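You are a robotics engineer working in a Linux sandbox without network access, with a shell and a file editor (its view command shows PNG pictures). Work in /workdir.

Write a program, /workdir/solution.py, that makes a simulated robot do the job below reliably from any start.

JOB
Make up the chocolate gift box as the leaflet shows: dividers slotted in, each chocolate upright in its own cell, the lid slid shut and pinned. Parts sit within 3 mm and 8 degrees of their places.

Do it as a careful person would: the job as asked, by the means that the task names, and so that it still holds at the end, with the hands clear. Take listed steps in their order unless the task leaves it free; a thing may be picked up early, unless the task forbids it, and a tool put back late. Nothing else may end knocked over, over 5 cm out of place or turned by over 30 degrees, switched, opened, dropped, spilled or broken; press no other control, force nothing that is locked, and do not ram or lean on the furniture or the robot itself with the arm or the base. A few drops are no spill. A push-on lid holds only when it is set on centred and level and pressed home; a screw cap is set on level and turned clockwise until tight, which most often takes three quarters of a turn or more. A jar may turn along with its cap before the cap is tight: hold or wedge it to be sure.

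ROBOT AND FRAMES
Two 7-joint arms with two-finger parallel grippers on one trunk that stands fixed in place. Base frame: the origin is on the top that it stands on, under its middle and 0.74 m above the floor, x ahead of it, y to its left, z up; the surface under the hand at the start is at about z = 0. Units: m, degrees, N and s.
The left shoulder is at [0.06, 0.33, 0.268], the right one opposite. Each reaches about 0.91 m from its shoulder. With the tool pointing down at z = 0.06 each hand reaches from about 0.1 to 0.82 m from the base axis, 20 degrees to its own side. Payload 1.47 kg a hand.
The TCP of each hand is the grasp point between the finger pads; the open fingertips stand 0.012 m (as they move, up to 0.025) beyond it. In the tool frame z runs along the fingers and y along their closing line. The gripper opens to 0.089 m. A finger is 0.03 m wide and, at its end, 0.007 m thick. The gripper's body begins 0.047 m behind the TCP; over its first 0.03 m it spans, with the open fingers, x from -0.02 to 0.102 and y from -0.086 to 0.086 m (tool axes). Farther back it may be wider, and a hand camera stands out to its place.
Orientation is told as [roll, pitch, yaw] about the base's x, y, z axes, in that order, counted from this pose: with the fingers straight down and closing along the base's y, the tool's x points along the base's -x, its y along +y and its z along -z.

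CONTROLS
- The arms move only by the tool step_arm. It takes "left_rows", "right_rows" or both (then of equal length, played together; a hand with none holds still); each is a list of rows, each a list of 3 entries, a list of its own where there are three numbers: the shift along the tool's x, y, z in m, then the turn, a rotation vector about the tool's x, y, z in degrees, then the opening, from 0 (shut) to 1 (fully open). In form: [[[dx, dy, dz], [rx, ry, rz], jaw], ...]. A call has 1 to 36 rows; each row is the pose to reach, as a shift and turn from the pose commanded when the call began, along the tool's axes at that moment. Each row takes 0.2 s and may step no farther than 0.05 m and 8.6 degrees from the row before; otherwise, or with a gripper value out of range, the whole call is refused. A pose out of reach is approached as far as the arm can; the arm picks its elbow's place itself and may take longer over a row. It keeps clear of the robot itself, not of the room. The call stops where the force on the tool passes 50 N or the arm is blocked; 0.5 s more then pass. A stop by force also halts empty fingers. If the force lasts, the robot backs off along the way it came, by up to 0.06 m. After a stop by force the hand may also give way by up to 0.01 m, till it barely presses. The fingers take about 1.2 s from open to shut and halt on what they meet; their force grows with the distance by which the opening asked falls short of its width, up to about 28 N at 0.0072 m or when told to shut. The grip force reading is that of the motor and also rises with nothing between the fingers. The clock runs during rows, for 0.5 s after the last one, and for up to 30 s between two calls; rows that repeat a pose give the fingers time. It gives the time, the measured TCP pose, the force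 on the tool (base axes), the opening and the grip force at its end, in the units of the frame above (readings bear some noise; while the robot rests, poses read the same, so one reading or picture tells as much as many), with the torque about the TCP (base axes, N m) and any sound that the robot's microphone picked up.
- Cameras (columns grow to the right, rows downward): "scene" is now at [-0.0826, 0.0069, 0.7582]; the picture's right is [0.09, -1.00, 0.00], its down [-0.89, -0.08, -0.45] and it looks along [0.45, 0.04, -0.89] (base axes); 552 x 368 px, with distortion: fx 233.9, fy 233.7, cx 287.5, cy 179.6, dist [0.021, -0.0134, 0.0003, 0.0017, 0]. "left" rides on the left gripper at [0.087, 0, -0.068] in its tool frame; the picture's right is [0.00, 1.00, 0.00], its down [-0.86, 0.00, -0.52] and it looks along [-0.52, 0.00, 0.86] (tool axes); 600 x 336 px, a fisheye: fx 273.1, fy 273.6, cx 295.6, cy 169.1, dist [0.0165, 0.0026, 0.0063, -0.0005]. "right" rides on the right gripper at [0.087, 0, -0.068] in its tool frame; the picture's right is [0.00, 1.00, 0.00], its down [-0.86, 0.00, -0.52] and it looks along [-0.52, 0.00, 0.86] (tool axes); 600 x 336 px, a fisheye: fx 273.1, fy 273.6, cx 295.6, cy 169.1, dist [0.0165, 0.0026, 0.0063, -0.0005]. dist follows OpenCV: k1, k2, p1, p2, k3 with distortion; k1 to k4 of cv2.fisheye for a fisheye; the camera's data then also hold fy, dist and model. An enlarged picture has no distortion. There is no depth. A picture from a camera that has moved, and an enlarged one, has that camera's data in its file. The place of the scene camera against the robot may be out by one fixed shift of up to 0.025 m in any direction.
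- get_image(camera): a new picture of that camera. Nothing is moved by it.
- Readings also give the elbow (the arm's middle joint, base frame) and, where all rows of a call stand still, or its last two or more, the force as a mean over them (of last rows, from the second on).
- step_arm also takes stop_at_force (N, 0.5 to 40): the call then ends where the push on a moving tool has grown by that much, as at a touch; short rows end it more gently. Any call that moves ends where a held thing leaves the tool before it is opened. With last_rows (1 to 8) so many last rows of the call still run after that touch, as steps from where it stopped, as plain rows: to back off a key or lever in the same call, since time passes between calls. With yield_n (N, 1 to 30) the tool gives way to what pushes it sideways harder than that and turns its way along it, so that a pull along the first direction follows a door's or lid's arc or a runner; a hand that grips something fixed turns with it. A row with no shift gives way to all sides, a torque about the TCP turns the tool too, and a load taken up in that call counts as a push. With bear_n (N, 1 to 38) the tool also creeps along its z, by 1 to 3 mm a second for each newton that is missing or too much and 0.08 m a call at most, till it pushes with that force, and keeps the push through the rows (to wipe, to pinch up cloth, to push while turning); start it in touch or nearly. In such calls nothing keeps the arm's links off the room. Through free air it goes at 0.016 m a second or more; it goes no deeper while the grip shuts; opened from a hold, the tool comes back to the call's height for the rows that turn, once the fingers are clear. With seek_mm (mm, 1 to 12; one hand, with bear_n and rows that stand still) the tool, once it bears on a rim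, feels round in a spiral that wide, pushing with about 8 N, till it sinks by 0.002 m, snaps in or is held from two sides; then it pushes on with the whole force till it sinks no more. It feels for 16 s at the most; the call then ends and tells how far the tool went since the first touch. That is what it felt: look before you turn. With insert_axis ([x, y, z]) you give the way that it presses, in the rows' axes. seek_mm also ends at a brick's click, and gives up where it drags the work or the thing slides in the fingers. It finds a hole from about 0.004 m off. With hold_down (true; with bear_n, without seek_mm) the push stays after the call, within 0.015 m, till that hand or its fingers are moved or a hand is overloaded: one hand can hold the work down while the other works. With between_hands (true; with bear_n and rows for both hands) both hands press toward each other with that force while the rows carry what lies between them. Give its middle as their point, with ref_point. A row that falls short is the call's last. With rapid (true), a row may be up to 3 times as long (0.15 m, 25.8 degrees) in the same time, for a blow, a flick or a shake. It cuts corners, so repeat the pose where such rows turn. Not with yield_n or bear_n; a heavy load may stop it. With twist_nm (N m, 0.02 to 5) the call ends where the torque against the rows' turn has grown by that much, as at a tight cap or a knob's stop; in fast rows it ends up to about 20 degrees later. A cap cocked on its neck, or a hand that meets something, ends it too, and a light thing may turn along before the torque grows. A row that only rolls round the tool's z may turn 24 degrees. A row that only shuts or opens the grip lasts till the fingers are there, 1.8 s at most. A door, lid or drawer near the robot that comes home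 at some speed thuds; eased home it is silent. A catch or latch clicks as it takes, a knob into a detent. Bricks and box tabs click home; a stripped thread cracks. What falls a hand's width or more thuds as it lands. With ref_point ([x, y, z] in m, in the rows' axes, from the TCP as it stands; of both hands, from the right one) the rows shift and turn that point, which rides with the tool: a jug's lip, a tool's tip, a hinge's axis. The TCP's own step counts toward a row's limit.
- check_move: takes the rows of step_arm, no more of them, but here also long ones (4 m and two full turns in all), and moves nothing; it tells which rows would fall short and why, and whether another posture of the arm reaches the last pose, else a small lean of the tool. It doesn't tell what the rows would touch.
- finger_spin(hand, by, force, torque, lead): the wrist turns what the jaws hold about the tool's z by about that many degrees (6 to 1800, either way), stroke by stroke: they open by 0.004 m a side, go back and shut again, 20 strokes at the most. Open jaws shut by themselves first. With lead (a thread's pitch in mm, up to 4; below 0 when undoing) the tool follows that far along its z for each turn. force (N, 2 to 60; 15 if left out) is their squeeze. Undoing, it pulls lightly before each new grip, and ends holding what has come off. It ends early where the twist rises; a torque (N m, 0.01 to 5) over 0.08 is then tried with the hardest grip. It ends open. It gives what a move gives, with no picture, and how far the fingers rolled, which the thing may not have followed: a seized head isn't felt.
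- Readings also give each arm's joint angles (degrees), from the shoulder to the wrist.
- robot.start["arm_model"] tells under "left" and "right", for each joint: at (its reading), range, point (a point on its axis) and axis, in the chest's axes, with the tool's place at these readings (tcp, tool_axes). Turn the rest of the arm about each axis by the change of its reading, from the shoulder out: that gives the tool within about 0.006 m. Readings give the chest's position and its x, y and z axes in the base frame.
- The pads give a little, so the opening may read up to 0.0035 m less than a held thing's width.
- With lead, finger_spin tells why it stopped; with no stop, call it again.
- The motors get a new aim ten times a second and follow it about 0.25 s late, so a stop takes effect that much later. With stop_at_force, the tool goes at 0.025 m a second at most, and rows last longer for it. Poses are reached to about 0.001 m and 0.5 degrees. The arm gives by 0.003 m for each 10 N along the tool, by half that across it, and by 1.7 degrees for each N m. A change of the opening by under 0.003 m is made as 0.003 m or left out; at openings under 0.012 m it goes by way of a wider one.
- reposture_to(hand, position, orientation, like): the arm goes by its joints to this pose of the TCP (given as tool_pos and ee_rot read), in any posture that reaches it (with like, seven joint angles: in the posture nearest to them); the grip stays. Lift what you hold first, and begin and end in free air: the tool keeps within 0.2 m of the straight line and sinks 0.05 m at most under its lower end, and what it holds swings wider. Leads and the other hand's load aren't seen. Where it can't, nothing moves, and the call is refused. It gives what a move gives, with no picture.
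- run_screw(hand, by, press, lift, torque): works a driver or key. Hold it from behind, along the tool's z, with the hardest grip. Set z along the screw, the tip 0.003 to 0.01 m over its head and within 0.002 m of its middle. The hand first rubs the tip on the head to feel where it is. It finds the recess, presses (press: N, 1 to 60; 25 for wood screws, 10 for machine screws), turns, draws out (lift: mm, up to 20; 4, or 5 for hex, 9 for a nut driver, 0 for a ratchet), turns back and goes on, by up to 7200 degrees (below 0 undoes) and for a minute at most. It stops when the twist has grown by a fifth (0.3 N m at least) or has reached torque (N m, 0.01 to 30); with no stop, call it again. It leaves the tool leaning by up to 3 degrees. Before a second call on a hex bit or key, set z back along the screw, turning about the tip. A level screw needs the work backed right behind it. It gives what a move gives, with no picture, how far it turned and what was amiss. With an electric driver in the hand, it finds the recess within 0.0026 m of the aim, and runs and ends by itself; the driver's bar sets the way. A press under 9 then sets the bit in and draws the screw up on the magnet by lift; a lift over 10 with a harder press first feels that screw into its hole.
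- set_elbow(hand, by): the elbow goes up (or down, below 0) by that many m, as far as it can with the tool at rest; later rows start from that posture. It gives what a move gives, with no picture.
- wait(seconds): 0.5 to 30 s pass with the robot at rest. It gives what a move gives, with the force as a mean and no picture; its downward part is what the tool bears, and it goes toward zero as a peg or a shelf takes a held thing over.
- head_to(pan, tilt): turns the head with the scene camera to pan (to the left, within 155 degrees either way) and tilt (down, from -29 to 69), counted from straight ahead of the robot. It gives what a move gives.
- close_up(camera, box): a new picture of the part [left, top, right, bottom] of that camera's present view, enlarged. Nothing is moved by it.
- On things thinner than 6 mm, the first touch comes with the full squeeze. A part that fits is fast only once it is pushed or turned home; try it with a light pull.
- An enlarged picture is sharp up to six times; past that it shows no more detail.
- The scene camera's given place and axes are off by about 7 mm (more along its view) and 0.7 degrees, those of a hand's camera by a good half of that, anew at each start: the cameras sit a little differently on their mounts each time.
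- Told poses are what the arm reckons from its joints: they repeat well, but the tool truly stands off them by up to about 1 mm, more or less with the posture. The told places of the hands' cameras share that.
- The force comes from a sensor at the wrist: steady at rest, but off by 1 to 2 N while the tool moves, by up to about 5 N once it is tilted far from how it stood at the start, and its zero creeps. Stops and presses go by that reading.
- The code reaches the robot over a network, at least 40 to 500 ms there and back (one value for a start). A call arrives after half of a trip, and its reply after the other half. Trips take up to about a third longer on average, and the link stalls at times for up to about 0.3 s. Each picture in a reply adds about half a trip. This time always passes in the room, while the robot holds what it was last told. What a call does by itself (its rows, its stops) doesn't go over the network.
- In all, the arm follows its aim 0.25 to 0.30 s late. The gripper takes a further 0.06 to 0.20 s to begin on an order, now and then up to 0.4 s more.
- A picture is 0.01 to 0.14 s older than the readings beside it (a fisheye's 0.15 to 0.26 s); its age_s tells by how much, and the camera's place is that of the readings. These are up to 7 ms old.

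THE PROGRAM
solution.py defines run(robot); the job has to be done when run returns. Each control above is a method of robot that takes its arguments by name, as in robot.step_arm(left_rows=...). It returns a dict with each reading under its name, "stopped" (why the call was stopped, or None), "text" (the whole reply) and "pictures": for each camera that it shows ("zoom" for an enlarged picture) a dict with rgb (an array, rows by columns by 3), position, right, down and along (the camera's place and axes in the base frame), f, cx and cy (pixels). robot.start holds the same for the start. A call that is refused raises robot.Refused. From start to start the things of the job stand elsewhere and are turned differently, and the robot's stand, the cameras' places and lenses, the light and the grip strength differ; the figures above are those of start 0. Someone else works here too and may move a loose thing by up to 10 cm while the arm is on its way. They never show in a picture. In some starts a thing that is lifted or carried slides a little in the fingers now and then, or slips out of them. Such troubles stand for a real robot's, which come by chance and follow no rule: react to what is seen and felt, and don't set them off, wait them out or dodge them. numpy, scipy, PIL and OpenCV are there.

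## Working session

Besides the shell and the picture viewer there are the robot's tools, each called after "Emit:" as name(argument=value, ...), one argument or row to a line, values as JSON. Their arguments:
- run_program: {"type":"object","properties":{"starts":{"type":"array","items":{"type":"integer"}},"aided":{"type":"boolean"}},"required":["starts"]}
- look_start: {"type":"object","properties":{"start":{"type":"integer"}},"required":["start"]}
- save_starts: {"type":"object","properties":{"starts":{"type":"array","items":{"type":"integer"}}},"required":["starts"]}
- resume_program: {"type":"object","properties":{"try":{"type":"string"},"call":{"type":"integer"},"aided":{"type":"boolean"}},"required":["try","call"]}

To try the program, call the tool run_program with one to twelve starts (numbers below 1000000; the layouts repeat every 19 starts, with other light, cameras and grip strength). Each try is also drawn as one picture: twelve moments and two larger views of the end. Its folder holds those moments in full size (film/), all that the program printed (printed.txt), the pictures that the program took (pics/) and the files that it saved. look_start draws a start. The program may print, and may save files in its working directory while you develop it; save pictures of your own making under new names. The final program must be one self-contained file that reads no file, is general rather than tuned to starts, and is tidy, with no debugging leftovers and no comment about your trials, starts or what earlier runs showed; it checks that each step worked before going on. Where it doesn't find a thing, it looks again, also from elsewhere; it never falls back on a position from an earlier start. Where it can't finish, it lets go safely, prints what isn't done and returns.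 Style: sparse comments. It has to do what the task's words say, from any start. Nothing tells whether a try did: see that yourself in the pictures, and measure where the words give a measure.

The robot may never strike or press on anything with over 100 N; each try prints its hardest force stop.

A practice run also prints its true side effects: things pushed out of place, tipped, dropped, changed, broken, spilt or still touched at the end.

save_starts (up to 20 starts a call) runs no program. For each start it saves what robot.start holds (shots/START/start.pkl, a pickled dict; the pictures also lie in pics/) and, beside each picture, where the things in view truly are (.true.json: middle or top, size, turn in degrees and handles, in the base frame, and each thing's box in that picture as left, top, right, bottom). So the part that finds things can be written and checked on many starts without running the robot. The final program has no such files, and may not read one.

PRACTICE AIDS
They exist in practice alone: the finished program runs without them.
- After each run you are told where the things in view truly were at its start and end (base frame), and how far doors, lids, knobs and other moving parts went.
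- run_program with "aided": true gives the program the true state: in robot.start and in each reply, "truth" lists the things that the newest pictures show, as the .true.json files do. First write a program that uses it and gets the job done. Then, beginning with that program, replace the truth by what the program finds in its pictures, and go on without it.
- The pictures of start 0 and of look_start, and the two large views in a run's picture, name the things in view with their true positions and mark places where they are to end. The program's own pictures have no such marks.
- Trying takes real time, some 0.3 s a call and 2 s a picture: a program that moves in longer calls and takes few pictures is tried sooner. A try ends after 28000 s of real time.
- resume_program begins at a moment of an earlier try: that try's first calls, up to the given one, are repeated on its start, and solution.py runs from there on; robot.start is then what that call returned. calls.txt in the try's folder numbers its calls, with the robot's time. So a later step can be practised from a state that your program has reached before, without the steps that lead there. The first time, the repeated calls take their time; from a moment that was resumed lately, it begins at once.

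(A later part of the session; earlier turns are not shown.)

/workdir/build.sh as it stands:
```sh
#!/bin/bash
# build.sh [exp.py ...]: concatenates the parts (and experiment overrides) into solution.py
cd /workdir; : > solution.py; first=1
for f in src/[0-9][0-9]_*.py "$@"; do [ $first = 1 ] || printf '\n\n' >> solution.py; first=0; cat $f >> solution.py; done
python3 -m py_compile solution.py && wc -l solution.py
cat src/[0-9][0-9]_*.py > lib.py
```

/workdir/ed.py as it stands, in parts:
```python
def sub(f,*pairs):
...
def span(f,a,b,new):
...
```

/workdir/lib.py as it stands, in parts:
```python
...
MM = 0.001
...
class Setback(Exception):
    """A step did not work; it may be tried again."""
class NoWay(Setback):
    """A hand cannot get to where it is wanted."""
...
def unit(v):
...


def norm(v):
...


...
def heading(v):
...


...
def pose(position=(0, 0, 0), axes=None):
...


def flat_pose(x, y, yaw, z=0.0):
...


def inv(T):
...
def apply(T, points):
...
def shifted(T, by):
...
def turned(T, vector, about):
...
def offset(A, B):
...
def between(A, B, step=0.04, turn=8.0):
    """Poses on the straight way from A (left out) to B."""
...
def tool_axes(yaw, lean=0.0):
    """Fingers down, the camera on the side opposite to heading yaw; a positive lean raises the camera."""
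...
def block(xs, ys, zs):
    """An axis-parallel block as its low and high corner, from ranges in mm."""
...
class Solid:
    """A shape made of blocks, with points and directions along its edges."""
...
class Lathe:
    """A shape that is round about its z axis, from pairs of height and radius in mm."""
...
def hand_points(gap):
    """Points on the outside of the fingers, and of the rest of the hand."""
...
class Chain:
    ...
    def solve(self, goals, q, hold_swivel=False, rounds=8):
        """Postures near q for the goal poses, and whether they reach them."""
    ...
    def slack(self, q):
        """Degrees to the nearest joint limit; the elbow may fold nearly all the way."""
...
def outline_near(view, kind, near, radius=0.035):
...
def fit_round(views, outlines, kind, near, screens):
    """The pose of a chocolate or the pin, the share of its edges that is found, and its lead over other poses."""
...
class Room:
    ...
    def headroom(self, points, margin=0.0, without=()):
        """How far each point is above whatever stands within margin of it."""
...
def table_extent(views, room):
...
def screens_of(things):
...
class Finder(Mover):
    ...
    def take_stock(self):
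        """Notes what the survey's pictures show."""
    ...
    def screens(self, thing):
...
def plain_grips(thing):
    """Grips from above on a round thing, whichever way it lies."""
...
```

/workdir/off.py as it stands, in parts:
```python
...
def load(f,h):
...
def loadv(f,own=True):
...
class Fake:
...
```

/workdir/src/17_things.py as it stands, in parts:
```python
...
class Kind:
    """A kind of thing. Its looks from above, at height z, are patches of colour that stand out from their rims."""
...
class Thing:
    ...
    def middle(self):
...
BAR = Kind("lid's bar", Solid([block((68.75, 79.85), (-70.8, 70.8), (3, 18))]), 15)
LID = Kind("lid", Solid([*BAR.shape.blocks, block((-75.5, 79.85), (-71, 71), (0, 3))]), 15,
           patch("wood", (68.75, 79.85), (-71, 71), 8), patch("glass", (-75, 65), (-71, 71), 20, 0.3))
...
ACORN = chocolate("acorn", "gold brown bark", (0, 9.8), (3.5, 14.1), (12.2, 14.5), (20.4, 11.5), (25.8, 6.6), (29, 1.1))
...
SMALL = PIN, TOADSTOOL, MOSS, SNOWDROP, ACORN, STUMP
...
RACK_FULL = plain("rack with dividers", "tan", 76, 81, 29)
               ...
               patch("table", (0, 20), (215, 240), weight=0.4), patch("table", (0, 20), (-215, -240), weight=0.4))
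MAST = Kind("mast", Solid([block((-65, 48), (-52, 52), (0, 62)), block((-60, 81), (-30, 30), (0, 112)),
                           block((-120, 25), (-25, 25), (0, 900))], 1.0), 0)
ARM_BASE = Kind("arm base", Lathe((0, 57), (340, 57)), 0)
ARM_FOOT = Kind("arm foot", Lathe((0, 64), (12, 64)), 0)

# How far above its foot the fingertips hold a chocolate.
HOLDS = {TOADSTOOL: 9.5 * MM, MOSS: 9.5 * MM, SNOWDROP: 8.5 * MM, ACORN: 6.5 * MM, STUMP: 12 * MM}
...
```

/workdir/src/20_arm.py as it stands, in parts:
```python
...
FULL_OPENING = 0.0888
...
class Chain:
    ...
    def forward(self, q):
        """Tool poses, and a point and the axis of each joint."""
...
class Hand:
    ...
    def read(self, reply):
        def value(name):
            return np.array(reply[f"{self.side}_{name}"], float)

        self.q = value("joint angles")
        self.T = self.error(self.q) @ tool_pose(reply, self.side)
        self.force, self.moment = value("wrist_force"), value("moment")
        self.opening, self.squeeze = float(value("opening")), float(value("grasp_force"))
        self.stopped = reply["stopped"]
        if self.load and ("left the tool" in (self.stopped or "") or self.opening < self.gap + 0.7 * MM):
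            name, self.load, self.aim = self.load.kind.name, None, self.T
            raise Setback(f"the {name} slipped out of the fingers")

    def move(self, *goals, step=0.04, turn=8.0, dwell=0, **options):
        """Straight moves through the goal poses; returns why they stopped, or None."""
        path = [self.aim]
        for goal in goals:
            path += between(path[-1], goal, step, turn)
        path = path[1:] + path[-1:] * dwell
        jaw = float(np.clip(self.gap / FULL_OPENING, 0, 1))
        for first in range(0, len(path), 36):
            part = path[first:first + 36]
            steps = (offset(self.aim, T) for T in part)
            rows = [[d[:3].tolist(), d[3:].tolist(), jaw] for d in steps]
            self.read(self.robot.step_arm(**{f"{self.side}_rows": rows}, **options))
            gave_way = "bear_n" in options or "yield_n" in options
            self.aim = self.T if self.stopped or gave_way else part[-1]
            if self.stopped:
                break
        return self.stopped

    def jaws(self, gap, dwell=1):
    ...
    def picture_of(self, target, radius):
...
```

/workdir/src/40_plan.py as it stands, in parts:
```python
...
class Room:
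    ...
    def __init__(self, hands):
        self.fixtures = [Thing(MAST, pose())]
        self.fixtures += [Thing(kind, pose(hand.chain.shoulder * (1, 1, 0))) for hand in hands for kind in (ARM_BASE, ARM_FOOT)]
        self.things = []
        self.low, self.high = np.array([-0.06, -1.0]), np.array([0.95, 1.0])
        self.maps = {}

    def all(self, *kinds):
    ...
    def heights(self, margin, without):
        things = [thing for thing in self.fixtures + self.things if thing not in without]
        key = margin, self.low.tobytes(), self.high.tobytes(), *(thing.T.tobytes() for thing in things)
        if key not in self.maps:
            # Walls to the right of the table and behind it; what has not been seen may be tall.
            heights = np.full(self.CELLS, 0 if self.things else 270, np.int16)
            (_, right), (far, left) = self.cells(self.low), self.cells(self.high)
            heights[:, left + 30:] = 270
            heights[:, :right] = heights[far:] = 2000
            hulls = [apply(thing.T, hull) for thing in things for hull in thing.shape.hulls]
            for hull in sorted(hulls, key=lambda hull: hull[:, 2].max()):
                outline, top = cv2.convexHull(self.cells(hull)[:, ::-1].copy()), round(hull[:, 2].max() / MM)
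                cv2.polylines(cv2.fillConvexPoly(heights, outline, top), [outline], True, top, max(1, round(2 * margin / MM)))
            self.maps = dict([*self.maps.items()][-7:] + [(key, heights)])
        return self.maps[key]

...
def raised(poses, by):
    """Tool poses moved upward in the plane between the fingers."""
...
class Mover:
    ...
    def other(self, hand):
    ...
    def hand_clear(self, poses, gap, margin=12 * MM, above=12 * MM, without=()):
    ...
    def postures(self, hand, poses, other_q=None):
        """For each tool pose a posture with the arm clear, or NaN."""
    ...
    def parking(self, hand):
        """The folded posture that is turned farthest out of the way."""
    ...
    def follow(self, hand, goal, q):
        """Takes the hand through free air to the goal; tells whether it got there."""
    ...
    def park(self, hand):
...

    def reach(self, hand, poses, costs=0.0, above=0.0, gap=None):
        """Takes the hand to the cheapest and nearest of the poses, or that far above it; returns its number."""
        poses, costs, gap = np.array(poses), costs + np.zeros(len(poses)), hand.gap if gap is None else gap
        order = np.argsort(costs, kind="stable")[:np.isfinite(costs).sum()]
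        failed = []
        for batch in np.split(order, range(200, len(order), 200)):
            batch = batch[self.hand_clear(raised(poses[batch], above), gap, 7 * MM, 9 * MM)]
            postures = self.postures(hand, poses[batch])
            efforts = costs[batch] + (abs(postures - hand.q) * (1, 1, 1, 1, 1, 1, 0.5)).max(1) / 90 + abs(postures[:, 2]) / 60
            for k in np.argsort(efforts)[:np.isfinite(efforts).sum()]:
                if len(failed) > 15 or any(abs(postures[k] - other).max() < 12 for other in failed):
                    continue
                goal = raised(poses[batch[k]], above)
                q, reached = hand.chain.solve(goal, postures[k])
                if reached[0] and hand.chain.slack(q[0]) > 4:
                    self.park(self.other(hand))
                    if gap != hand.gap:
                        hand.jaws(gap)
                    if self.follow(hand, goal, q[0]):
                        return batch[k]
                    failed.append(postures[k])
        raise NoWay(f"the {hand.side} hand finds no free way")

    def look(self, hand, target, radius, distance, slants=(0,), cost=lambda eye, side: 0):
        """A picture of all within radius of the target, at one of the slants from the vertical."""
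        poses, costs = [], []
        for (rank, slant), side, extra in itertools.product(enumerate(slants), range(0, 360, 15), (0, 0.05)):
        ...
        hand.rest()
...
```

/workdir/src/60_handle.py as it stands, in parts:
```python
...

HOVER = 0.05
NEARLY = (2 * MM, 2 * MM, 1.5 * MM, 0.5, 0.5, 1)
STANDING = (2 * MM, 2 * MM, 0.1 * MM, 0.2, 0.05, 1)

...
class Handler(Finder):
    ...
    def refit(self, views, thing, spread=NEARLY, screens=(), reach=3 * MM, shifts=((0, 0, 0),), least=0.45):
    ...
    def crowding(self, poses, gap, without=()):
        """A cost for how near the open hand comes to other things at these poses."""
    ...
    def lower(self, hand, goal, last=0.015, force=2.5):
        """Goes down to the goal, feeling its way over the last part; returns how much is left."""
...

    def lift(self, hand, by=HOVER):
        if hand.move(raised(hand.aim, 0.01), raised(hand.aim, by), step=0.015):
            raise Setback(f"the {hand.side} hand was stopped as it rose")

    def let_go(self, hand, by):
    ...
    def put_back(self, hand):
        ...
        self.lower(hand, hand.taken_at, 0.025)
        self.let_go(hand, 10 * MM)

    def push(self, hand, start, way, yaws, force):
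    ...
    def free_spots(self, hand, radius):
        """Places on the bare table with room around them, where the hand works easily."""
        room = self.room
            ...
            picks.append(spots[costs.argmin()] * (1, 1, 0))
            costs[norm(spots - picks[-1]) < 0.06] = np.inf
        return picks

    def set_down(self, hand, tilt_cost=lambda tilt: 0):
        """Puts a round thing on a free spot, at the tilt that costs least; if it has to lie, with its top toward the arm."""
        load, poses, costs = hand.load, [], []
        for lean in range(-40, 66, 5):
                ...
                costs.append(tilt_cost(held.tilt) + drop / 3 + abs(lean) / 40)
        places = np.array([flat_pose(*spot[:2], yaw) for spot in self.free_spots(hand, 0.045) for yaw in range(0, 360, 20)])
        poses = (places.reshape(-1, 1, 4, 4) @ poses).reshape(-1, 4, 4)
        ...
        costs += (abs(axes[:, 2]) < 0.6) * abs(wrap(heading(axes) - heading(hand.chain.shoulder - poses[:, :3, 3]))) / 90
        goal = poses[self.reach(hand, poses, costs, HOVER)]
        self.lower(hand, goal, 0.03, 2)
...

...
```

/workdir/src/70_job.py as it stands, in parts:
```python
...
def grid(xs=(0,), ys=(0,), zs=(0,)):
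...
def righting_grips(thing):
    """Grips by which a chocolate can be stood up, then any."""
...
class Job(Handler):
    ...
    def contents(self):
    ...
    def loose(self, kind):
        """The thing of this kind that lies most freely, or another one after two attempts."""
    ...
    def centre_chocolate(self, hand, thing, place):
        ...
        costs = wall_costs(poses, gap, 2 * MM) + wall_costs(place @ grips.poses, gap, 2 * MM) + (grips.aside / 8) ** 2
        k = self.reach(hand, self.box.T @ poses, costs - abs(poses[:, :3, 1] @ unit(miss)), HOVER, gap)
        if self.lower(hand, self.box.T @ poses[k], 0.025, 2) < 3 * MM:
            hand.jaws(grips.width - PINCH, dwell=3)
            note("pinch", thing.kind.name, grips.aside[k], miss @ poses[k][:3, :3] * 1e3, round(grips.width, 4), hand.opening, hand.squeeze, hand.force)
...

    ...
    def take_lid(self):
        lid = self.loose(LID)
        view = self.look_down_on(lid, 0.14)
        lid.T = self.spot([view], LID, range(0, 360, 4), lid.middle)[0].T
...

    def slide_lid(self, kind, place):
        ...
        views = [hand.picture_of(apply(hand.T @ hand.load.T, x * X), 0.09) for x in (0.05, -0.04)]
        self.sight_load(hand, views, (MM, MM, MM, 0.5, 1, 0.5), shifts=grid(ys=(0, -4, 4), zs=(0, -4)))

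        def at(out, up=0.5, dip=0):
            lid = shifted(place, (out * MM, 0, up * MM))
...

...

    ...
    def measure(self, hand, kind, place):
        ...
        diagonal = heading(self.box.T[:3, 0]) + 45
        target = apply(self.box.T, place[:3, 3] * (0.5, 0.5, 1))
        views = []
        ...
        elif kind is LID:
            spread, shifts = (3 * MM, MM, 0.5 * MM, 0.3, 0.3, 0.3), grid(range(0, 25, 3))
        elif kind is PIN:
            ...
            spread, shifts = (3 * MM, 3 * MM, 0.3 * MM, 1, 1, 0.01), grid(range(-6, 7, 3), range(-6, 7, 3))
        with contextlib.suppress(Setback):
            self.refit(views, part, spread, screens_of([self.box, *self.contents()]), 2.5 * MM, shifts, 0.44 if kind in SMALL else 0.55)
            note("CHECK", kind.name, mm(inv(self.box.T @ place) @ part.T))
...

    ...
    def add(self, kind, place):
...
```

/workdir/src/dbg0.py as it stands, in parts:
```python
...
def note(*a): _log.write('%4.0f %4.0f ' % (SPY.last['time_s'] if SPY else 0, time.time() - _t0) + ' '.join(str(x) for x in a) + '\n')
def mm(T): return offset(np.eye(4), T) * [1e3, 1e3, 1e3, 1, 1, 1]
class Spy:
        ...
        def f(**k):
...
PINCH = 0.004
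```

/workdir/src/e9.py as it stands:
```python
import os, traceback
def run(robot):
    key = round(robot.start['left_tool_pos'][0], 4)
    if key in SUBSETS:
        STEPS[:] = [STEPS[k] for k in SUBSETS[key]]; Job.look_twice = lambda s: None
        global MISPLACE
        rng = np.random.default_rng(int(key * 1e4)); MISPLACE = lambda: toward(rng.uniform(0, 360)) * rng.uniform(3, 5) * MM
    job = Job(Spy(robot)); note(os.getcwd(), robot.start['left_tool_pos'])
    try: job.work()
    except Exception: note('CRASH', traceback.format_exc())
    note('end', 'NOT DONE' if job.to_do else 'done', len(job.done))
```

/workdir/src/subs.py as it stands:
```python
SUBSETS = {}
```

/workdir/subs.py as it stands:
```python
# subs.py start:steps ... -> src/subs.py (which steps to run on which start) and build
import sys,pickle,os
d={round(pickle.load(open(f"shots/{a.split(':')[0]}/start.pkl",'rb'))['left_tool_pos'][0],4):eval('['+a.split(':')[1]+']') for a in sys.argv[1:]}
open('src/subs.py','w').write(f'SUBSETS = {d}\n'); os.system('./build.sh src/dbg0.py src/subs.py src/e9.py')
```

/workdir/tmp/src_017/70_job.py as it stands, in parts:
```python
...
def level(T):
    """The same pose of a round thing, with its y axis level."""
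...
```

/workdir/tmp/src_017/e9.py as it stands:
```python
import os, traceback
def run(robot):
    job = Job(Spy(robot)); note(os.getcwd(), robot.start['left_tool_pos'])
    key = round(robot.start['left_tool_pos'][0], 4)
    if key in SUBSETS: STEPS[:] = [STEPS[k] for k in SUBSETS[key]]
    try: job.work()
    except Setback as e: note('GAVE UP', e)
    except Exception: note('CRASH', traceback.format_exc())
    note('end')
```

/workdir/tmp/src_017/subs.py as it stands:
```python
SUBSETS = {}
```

```bash
cd /workdir && python3 vw.py tmp/m.png 3 500 018_start23 7 125 5; python3 - <<'E'
import cv2,numpy as np
a=cv2.imread('/workdir/tmp/m.png'); b=cv2.imread('/workdir/runs/018_start23/film/11_1632s.png'); print(b.shape)
b=cv2.resize(b,(int(b.shape[1]*500/b.shape[0]),500)); c=np.zeros_like(a); c[:,:min(1500,b.shape[1])]=b[:,:1500]
cv2.imwrite('/workdir/tmp/m.png',np.vstack([a,c]))
E
```

```text
(400, 640, 3)
```

View /workdir/tmp/m.png

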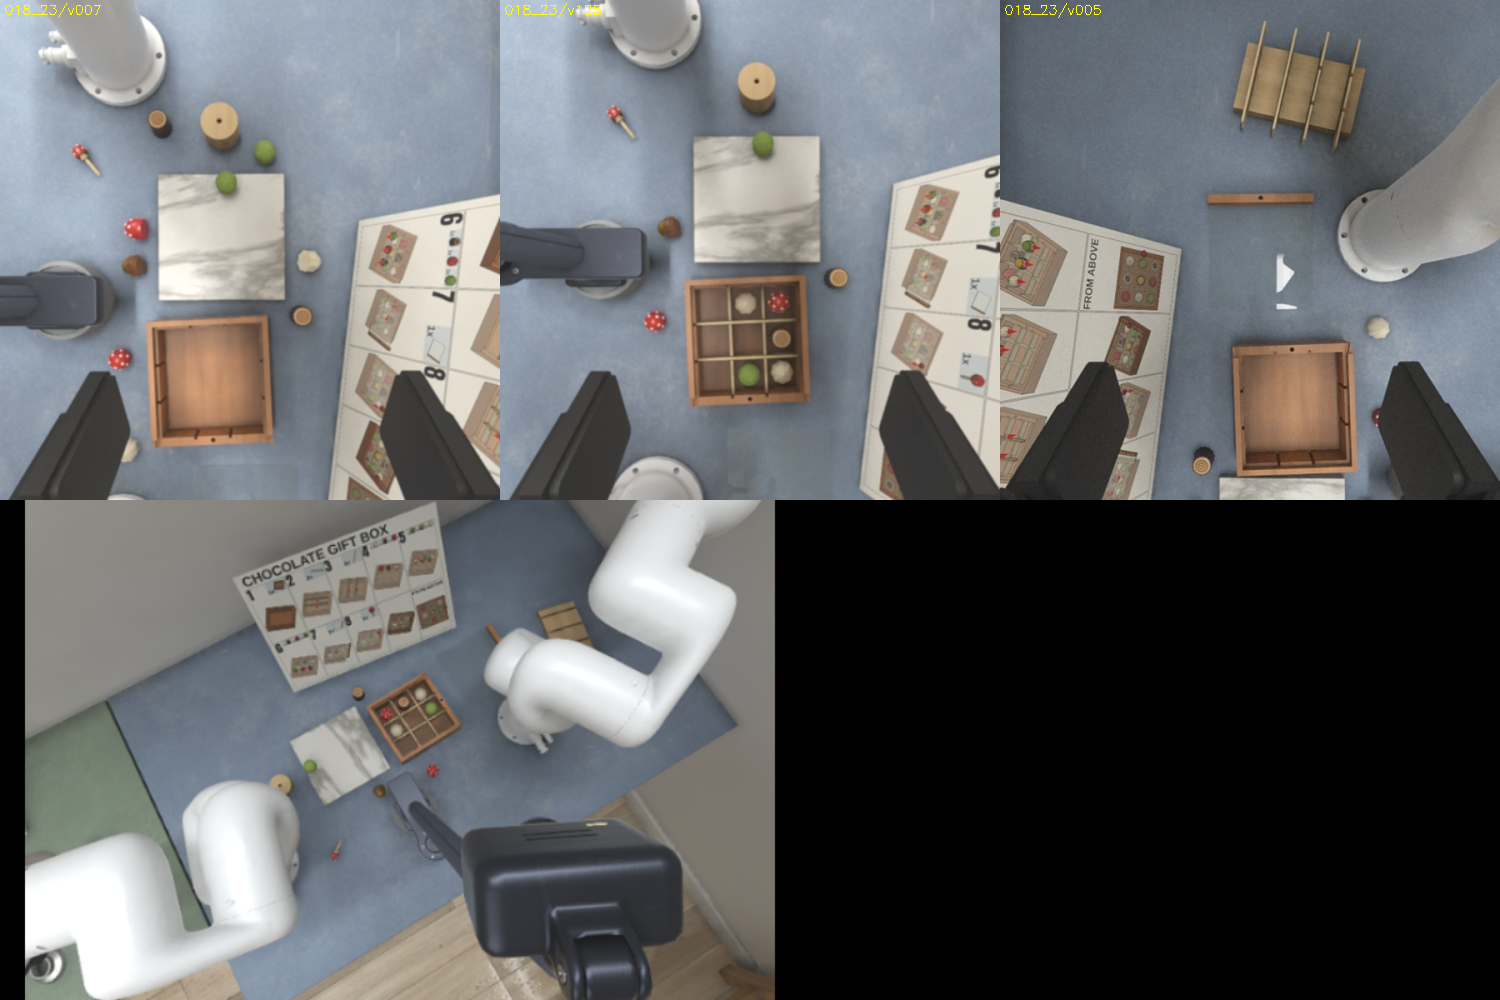

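```bash
cd /workdir && cp -r src tmp/src_018
cat > tmp/e.py <<'E'
from ed import *
span('17_things.py','MAST = Kind','ARM_BASE =','''MAST = Kind("mast", Solid([block((-60, 81), (-30, 30), (62, 112)), block((-120, 25), (-25, 25), (0, 900))], 1.0), 0)
MAST_FOOT = Kind("mast foot", Lathe((0, 56), (62, 56)), 0)
''')
sub('17_things.py','''ARM_FOOT = Kind("arm foot", Lathe((0, 64), (12, 64)), 0)
''','''ARM_FOOT = Kind("arm foot", Lathe((0, 64), (12, 64)), 0)
KEEP_OUT = Kind("zone round an arm's base", Lathe((0, 80), (200, 80)), 0)
''')
sub('40_plan.py','''        self.fixtures = [Thing(MAST, pose())]
        self.fixtures += [Thing(kind, pose(hand.chain.shoulder * (1, 1, 0))) for hand in hands for kind in (ARM_BASE, ARM_FOOT)]
''','''        bases = [pose(hand.chain.shoulder * (1, 1, 0)) for hand in hands]
        self.fixtures = [Thing(MAST, pose()), Thing(MAST_FOOT, pose(-0.01 * X))]
        self.fixtures += [Thing(kind, base) for base in bases for kind in (ARM_BASE, ARM_FOOT)]
        self.zones = [Thing(KEEP_OUT, base) for base in bases]
''','self.fixtures + self.things if','self.zones + self.fixtures + self.things if',
'if self.follow(hand, goal, q[0]):','if self.follow(hand, goal, q[0]) and (not above or hand.can_reach(poses[batch[k]])):')
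sub('20_arm.py','''        self.stopped = reply["stopped"]
''','''        self.stopped = reply["stopped"] or ("out of reach" if f"{self.side} hand out of reach" in reply["text"] else None)
''','''    def move(self, *goals''','''    def rows(self, path):
        jaw = float(np.clip(self.gap / FULL_OPENING, 0, 1))
        return {f"{self.side}_rows": [[*offset(self.aim, T).reshape(2, 3).tolist(), jaw] for T in path]}

    def can_reach(self, goal):
        return "fall short" not in self.robot.check_move(**self.rows(between(self.aim, goal, 0.02)))["text"]

    def move(self, *goals''','''        jaw = float(np.clip(self.gap / FULL_OPENING, 0, 1))
        for first''','''        for first''','''            steps = (offset(self.aim, T) for T in part)
            rows = [[d[:3].tolist(), d[3:].tolist(), jaw] for d in steps]
            self.read(self.robot.step_arm(**{f"{self.side}_rows": rows}, **options))
''','''            self.read(self.robot.step_arm(**self.rows(part), **options))
''')
span('60_handle.py','    def set_down','        load, poses','''    def awkwardness(self, spot):
        """For a thing that lies at the spot with its top to each of the headings: how hard it is to take from that side."""
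        poses = np.array([pose(spot + 0.03 * Z, tool_axes(side, 48)) for side in HEADINGS])
        easy = np.any([self.postures(hand, poses)[:, 3] < 172 for hand in self.hands], 0) & self.hand_clear(poses, 0.04, above=MM)
        return ndimage.convolve1d(1.0 - easy, (0.5, 1, 2, 1, 0.5), mode="wrap")

    def set_down(self, hand, tilt_cost=lambda tilt: 0):
        """Puts a round thing on a free spot, at the tilt that costs least and so that it is easy to take again."""
''')
span('60_handle.py','        places = np.array([flat_pose(*spot','        goal = poses[self.reach(hand, poses, costs, HOVER)]','''        spots = self.free_spots(hand, 0.045)
        places = np.array([flat_pose(*spot[:2], yaw) for spot in spots for yaw in HEADINGS])
        poses = (places.reshape(-1, 1, 4, 4) @ poses).reshape(-1, 4, 4)
        costs = np.add.outer(np.arange(len(places)) / 60, costs).ravel() + self.crowding(poses, hand.opening + 12 * MM)
        tops = (poses[:, :3, :3] @ load.T[:3, 2]).reshape(len(spots), -1, 3)
        costs += np.concatenate([(abs(top[:, 2]) < 0.6) * np.interp(heading(top), HEADINGS, self.awkwardness(spot), period=360)
                                 for spot, top in zip(spots, tops)])
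''')
sub('60_handle.py','HOVER = 0.05\n','HOVER = 0.05\nHEADINGS = np.arange(0, 360, 20)\n',
'''            costs[norm(spots - picks[-1]) < 0.06] = np.inf
''','''            costs[norm(spots - picks[-1]) < 0.06] = np.inf
        if not picks:
            raise NoWay("there is no free spot on the table")
''')
sub('70_job.py','grips.width - PINCH','grips.width - 6 * MM','costs - abs(poses[:, :3, 1] @ unit(miss))','costs - 2 * abs(poses[:, :3, 1] @ unit(miss))')
span('70_job.py','        def at(out, up=0.5','        self.let_go(hand, 10 * MM)\n        self.room.things.append(Thing(BAR','''        grip = hand.load.T

        def at(out, up=0, dip=0):
            lid = shifted(place, (out * MM, 0, up * MM))
            return self.box.T @ turned(lid, -dip * Y, apply(lid, -0.0755 * X)) @ inv(grip)

        hand.move(at(149, 50, 2), step=0.02)
        if self.lower(hand, at(149, -1, 2), 0.012, 1.5) > 4 * MM:
            raise Setback("the lid does not come down on its ledge")
        way = [(140, -0.5, 2), (125, 0, 1), (100,), (80,), (60,)]
        for k, stage in enumerate(way):
            before = self.box.middle
            stuck = hand.move(at(*stage), step=0.004, stop_at_force=8)
            view = hand.picture_of(apply(self.box.T, (0.04, 0, 0.04)), 0.09)
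            self.refit([view], self.box, screens=screens_of([Thing(BAR, hand.T @ grip), *self.contents()]),
                       shifts=grid(range(-24, 1, 4)), least=0)
            note("lid", stage[0], hand.force, mm(inv(self.box.T @ place) @ hand.T @ grip))
            if stuck or norm(self.box.middle - before) > 6 * MM:
                hand.move(*[at(*stage) for stage in way[k::-1]], at(155, 0, 2), step=0.005, stop_at_force=15)
                raise Setback("the lid sticks in its grooves")
        # Loose between the fingers, the lid finds its own height.
        hand.load = None
        hand.jaws(hand.opening + 5 * MM, dwell=3)
        hand.move(at(-4), step=0.004, stop_at_force=8)
        note("lid home", hand.force, hand.opening)
''')
sub('70_job.py','''        self.let_go(hand, 10 * MM)
        self.room.things.append(Thing(BAR''','''        self.let_go(hand, 6 * MM)
        self.room.things.append(Thing(BAR''','''shifts=grid(ys=(0, -4, 4), zs=(0, -4)))

        grip''','''shifts=grid(ys=(0, -4, 4), zs=(0, -4)))
        grip''',
'''        lid = self.loose(LID)
''','''        self.room.things = [thing for thing in self.room.things if thing.kind is not RACK_FULL]
        lid = self.loose(LID)
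''','place[:3, 3] * (0.5, 0.5, 1))','place[:3, 3] * (0.5, 0.5, 1) + 0.04 * X * (kind is LID))','grid(range(0, 25, 3))','grid(range(0, 61, 3))',
'2.5 * MM, shifts, 0.44 if kind in SMALL else 0.55)','2.5 * MM, shifts, least)',
'''        with contextlib.suppress(Setback):
            self.refit(views, part''','''        least = 0.44 if kind in SMALL else 0.78 if kind is LID else 0.55
        with contextlib.suppress(Setback):
            self.refit(views, part''')
E
python3 tmp/e.py && sed -i '/PINCH/d' src/dbg0.py && python3 subs.py && cat >> off.py <<'E'
def world(run,first,last,n):
    """a Job with the room as the saved survey views first..last show it"""
    j=Job(Fake(n)); vs=[loadv(f'runs/{run}/v{k:03d}.pkl') for k in (1,3)]
    (_,j.room.low[1]),j.room.high=table_extent(vs,j.room)
    j.views=[loadv(f'runs/{run}/v{k:03d}.pkl') for k in range(first,last+1)]
    o=lib.note; lib.note=lambda *a:0; j.take_stock(); lib.note=o
    for h in j.hands: h.q=j.parking(h); h.T=h.aim=h.chain.forward(h.q)[0][0]
    return j
def tags(run,word):
    return [int(f[-7:-4]) for f in sorted(glob.glob(f'runs/{run}/v*.pkl')) if word in pickle.load(open(f,'rb'))['tag']]
E
cat > tmp/a.py <<'E'
from off import *
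print(tags('018_start23','overview'))
j=world('018_start23',122,125,4)
print([(t.kind.name,mm(t.T)[:2].round()) for t in j.room.things])
ac=min(j.room.all(*SMALL),key=lambda t:norm(t.middle[:2]-(.077,.046))); ac.kind=ACORN; ac.shape=ACORN.shape
vs=[loadv(f'runs/018_start23/v{k}.pkl') for k in (103,104,105)]
T,_,_=fit_round(vs,[outline_near(v,ACORN,ac.T[:3,3]) for v in vs],ACORN,ac.T[:3,3],j.screens(ac)); ac.T=level(T); print(ac.T)
pickle.dump(ac.T,open('tmp/ac.pkl','wb'))
for g in righting_grips(ac):
    P=ac.T@g.poses; gap=g.width+.009; c=g.costs+j.crowding(P,gap,[ac]); k=np.flatnonzero(np.isfinite(c)); k2=k[j.hand_clear(raised(P[k],HOVER),gap,7*MM,9*MM)]
    print(len(P),len(k),len(k2),[np.isfinite(j.postures(h,P[k2])[:,0]).sum() for h in j.hands], [(g.yaw[i],g.lean[i],g.aside[i],round(c[i],1)) for i in k2[np.argsort(c[k2])][:5]])
print(tool_axes(0,48))
E
python3 tmp/a.py
```

```text
1847 solution.py
[4, 5, 6, 7, 106, 107, 108, 109, 122, 123, 124, 125, 133, 134, 135, 136, 151, 152, 153, 154, 167, 168, 169, 170]
[('box', array([ 185., -105.])), ('leaflet', array([ 364., -100.])), ('rack', array([ 181., -527.])), ('lid', array([ 227., -304.])), ('slab', array([198.,  85.])), ('pin holder', array([198., 229.])), ('rack with dividers', array([ 181., -527.])), ('moss', array([206., 152.])), ('toadstool', array([ 60., -80.])), ('pin', array([  6., 198.])), ('stump', array([304., -22.])), ('acorn', array([82., 44.])), ('snowdrop', array([ 108., -408.]))]
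[[ 0.34  0.05 -0.94  0.08]
 [ 0.02 -1.   -0.04  0.05]
 [-0.94  0.   -0.34  0.01]
 [ 0.    0.    0.    1.  ]]
17280 0 0 [np.int64(0), np.int64(0)] []
1512 10 0 [np.int64(0), np.int64(0)] []
1512 14 0 [np.int64(0), np.int64(0)] []
[[-0.67  0.   -0.74]
 [ 0.    1.    0.  ]
 [ 0.74  0.   -0.67]]
```

```bash
cd /workdir && cat > tmp/a.py <<'E'
from off import *
j=world('018_start23',122,125,4)
ac=min(j.room.all(*SMALL),key=lambda t:norm(t.middle[:2]-(.077,.046))); ac.T=pickle.load(open('tmp/ac.pkl','rb'))
g=list(plain_grips(ac))[0]
P=ac.T@g.poses; gap=g.width+.009; c=g.costs+j.crowding(P,gap,[ac]); k=np.flatnonzero(np.isfinite(c))
print([(int(g.yaw[i]),int(g.lean[i]),int(g.aside[i]),float(round(c[i],1))) for i in k])
f,b=hand_points(round(gap,3))
for yaw,lean,aside in ((90,30,0),(90,30,9),(90,30,-9),(90,15,9),(90,15,-9),(90,45,-5),(90,45,5)):
    i=np.flatnonzero((g.yaw==yaw)&(g.lean==lean)&(g.aside==aside))[0]
    r=[]
    for T,m in ((P[i],1.5),(raised(P[i],HOVER),7)):
      for pts,mg in ((f,m),(b,7)):
        hr=j.room.headroom(apply(T,pts),mg*MM,[ac]); r+=[round(hr.min()*1e3),(apply(T,pts)[hr.argmin()]*1e3).round()]
    print(yaw,lean,aside,*r)
E
python3 tmp/a.py
```

```text
[(60, 30, -5, 10.9), (60, 45, -5, 8.9), (60, 45, -9, 12.2), (60, 45, -12, 12.8), (70, 30, -5, 8.4), (70, 45, -5, 11.4), (70, 45, -9, 12.2), (240, -30, 0, 9.9), (240, -30, 5, 10.9), (250, -30, 5, 8.4)]
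90 30 0 -95 [56. 31. 17.] 3 [ 77.  22. 115.] -47 [58. 34. 65.] 53 [ 77.  22. 165.]
90 30 9 -4 [111.  60.   8.] -1 [ 77.  30. 111.] 45 [109.  63.  57.] 49 [ 77.  30. 161.]
90 30 -9 -93 [58. 26. 19.] -7 [28. 49. 55.] -46 [58. 33. 66.] 43 [ 28.  49. 105.]
90 15 9 0 [111.  61.  12.] -9 [ 77.   5. 103.] 49 [109.  64.  61.] 41 [ 77.   5. 153.]
90 15 -9 -100 [58. 32. 12.] -57 [53. 33. 55.] -50 [58. 32. 62.] -7 [ 53.  33. 105.]
90 45 -5 -91 [58. 31. 21.] 21 [ 63.  35. 133.] -46 [58. 37. 66.] 71 [ 63.  35. 183.]
90 45 5 -5 [111.  56.   7.] 14 [112.  86.  26.] -45 [56. 36. 67.] 64 [112.  86.  76.]
```

```bash
cd /workdir && cat > tmp/e.py <<'E'
from ed import *
span('40_plan.py','    def reach(','    def look(','''    def way_out(self, poses, gap, least):
        """How far the hand has to rise from each pose to be in free air; infinite if that is too far."""
        rises = np.full(len(poses), np.inf)
        for rise in least * np.array([1, 1.8, 2.6]):
            todo = np.flatnonzero(np.isinf(rises))
            rises[todo[self.hand_clear(raised(poses[todo], rise), gap, 7 * MM, 9 * MM)]] = rise
        return rises

    def reach(self, hand, poses, costs=0.0, above=0.0, gap=None):
        """Takes the hand to the cheapest and nearest of the poses, or that far above it; returns its number."""
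        poses, costs, gap = np.array(poses), costs + np.zeros(len(poses)), hand.gap if gap is None else gap
        order = np.argsort(costs, kind="stable")[:np.isfinite(costs).sum()]
        failed = []
        for batch in np.split(order, range(200, len(order), 200)):
            rises = self.way_out(poses[batch], gap, above)
            batch, rises = batch[np.isfinite(rises)], rises[np.isfinite(rises)]
            postures = self.postures(hand, poses[batch])
            efforts = costs[batch] + 50 * rises + (abs(postures - hand.q) * (1, 1, 1, 1, 1, 1, 0.5)).max(1) / 90 + abs(postures[:, 2]) / 60
            for k in np.argsort(efforts)[:np.isfinite(efforts).sum()]:
                if len(failed) > 15 or any(abs(postures[k] - other).max() < 12 for other in failed):
                    continue
                goal = poses[batch[k]]
                q, reached = hand.chain.solve(raised(goal, rises[k]), postures[k])
                if reached[0] and hand.chain.slack(q[0]) > 4:
                    self.park(self.other(hand))
                    if gap != hand.gap:
                        hand.jaws(gap)
                    if self.follow(hand, raised(goal, rises[k]), q[0]) and (not above or hand.can_reach(goal)):
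                        if rises[k] > above:
                            hand.move(raised(goal, above), step=0.005, stop_at_force=3)
                        return batch[k]
                    failed.append(postures[k])
        raise NoWay(f"the {hand.side} hand finds no free way")

''')
sub('60_handle.py','''    def lift(self, hand, by=HOVER):
        if hand.move(raised(hand.aim, 0.01), raised(hand.aim, by), step=0.015):''','''    def lift(self, hand):
        rise = np.nan_to_num(self.way_out(hand.aim[None], hand.opening, HOVER)[0], posinf=HOVER)
        if hand.move(raised(hand.aim, 0.01), raised(hand.aim, rise), step=0.015):''')
E
python3 tmp/e.py; sed -i 's/; MISPLACE = lambda: toward.*$//' src/e9.py; python3 subs.py 14:14 11:13,14 17:0,1,2,3,13 10:13,14 5:14 0:14 18:13,14 9:13,14; grep -n "hand_clear(T, hand.gap" src/40_plan.py
```

```text
1859 solution.py
126:        clear &= self.hand_clear(T, hand.gap, 6 * MM, 8 * MM)
```

```bash
cd /workdir && python3 subs.py 14:13,14 11:13,14 10:13,14 5:13,14
```

```text
1859 solution.py
```

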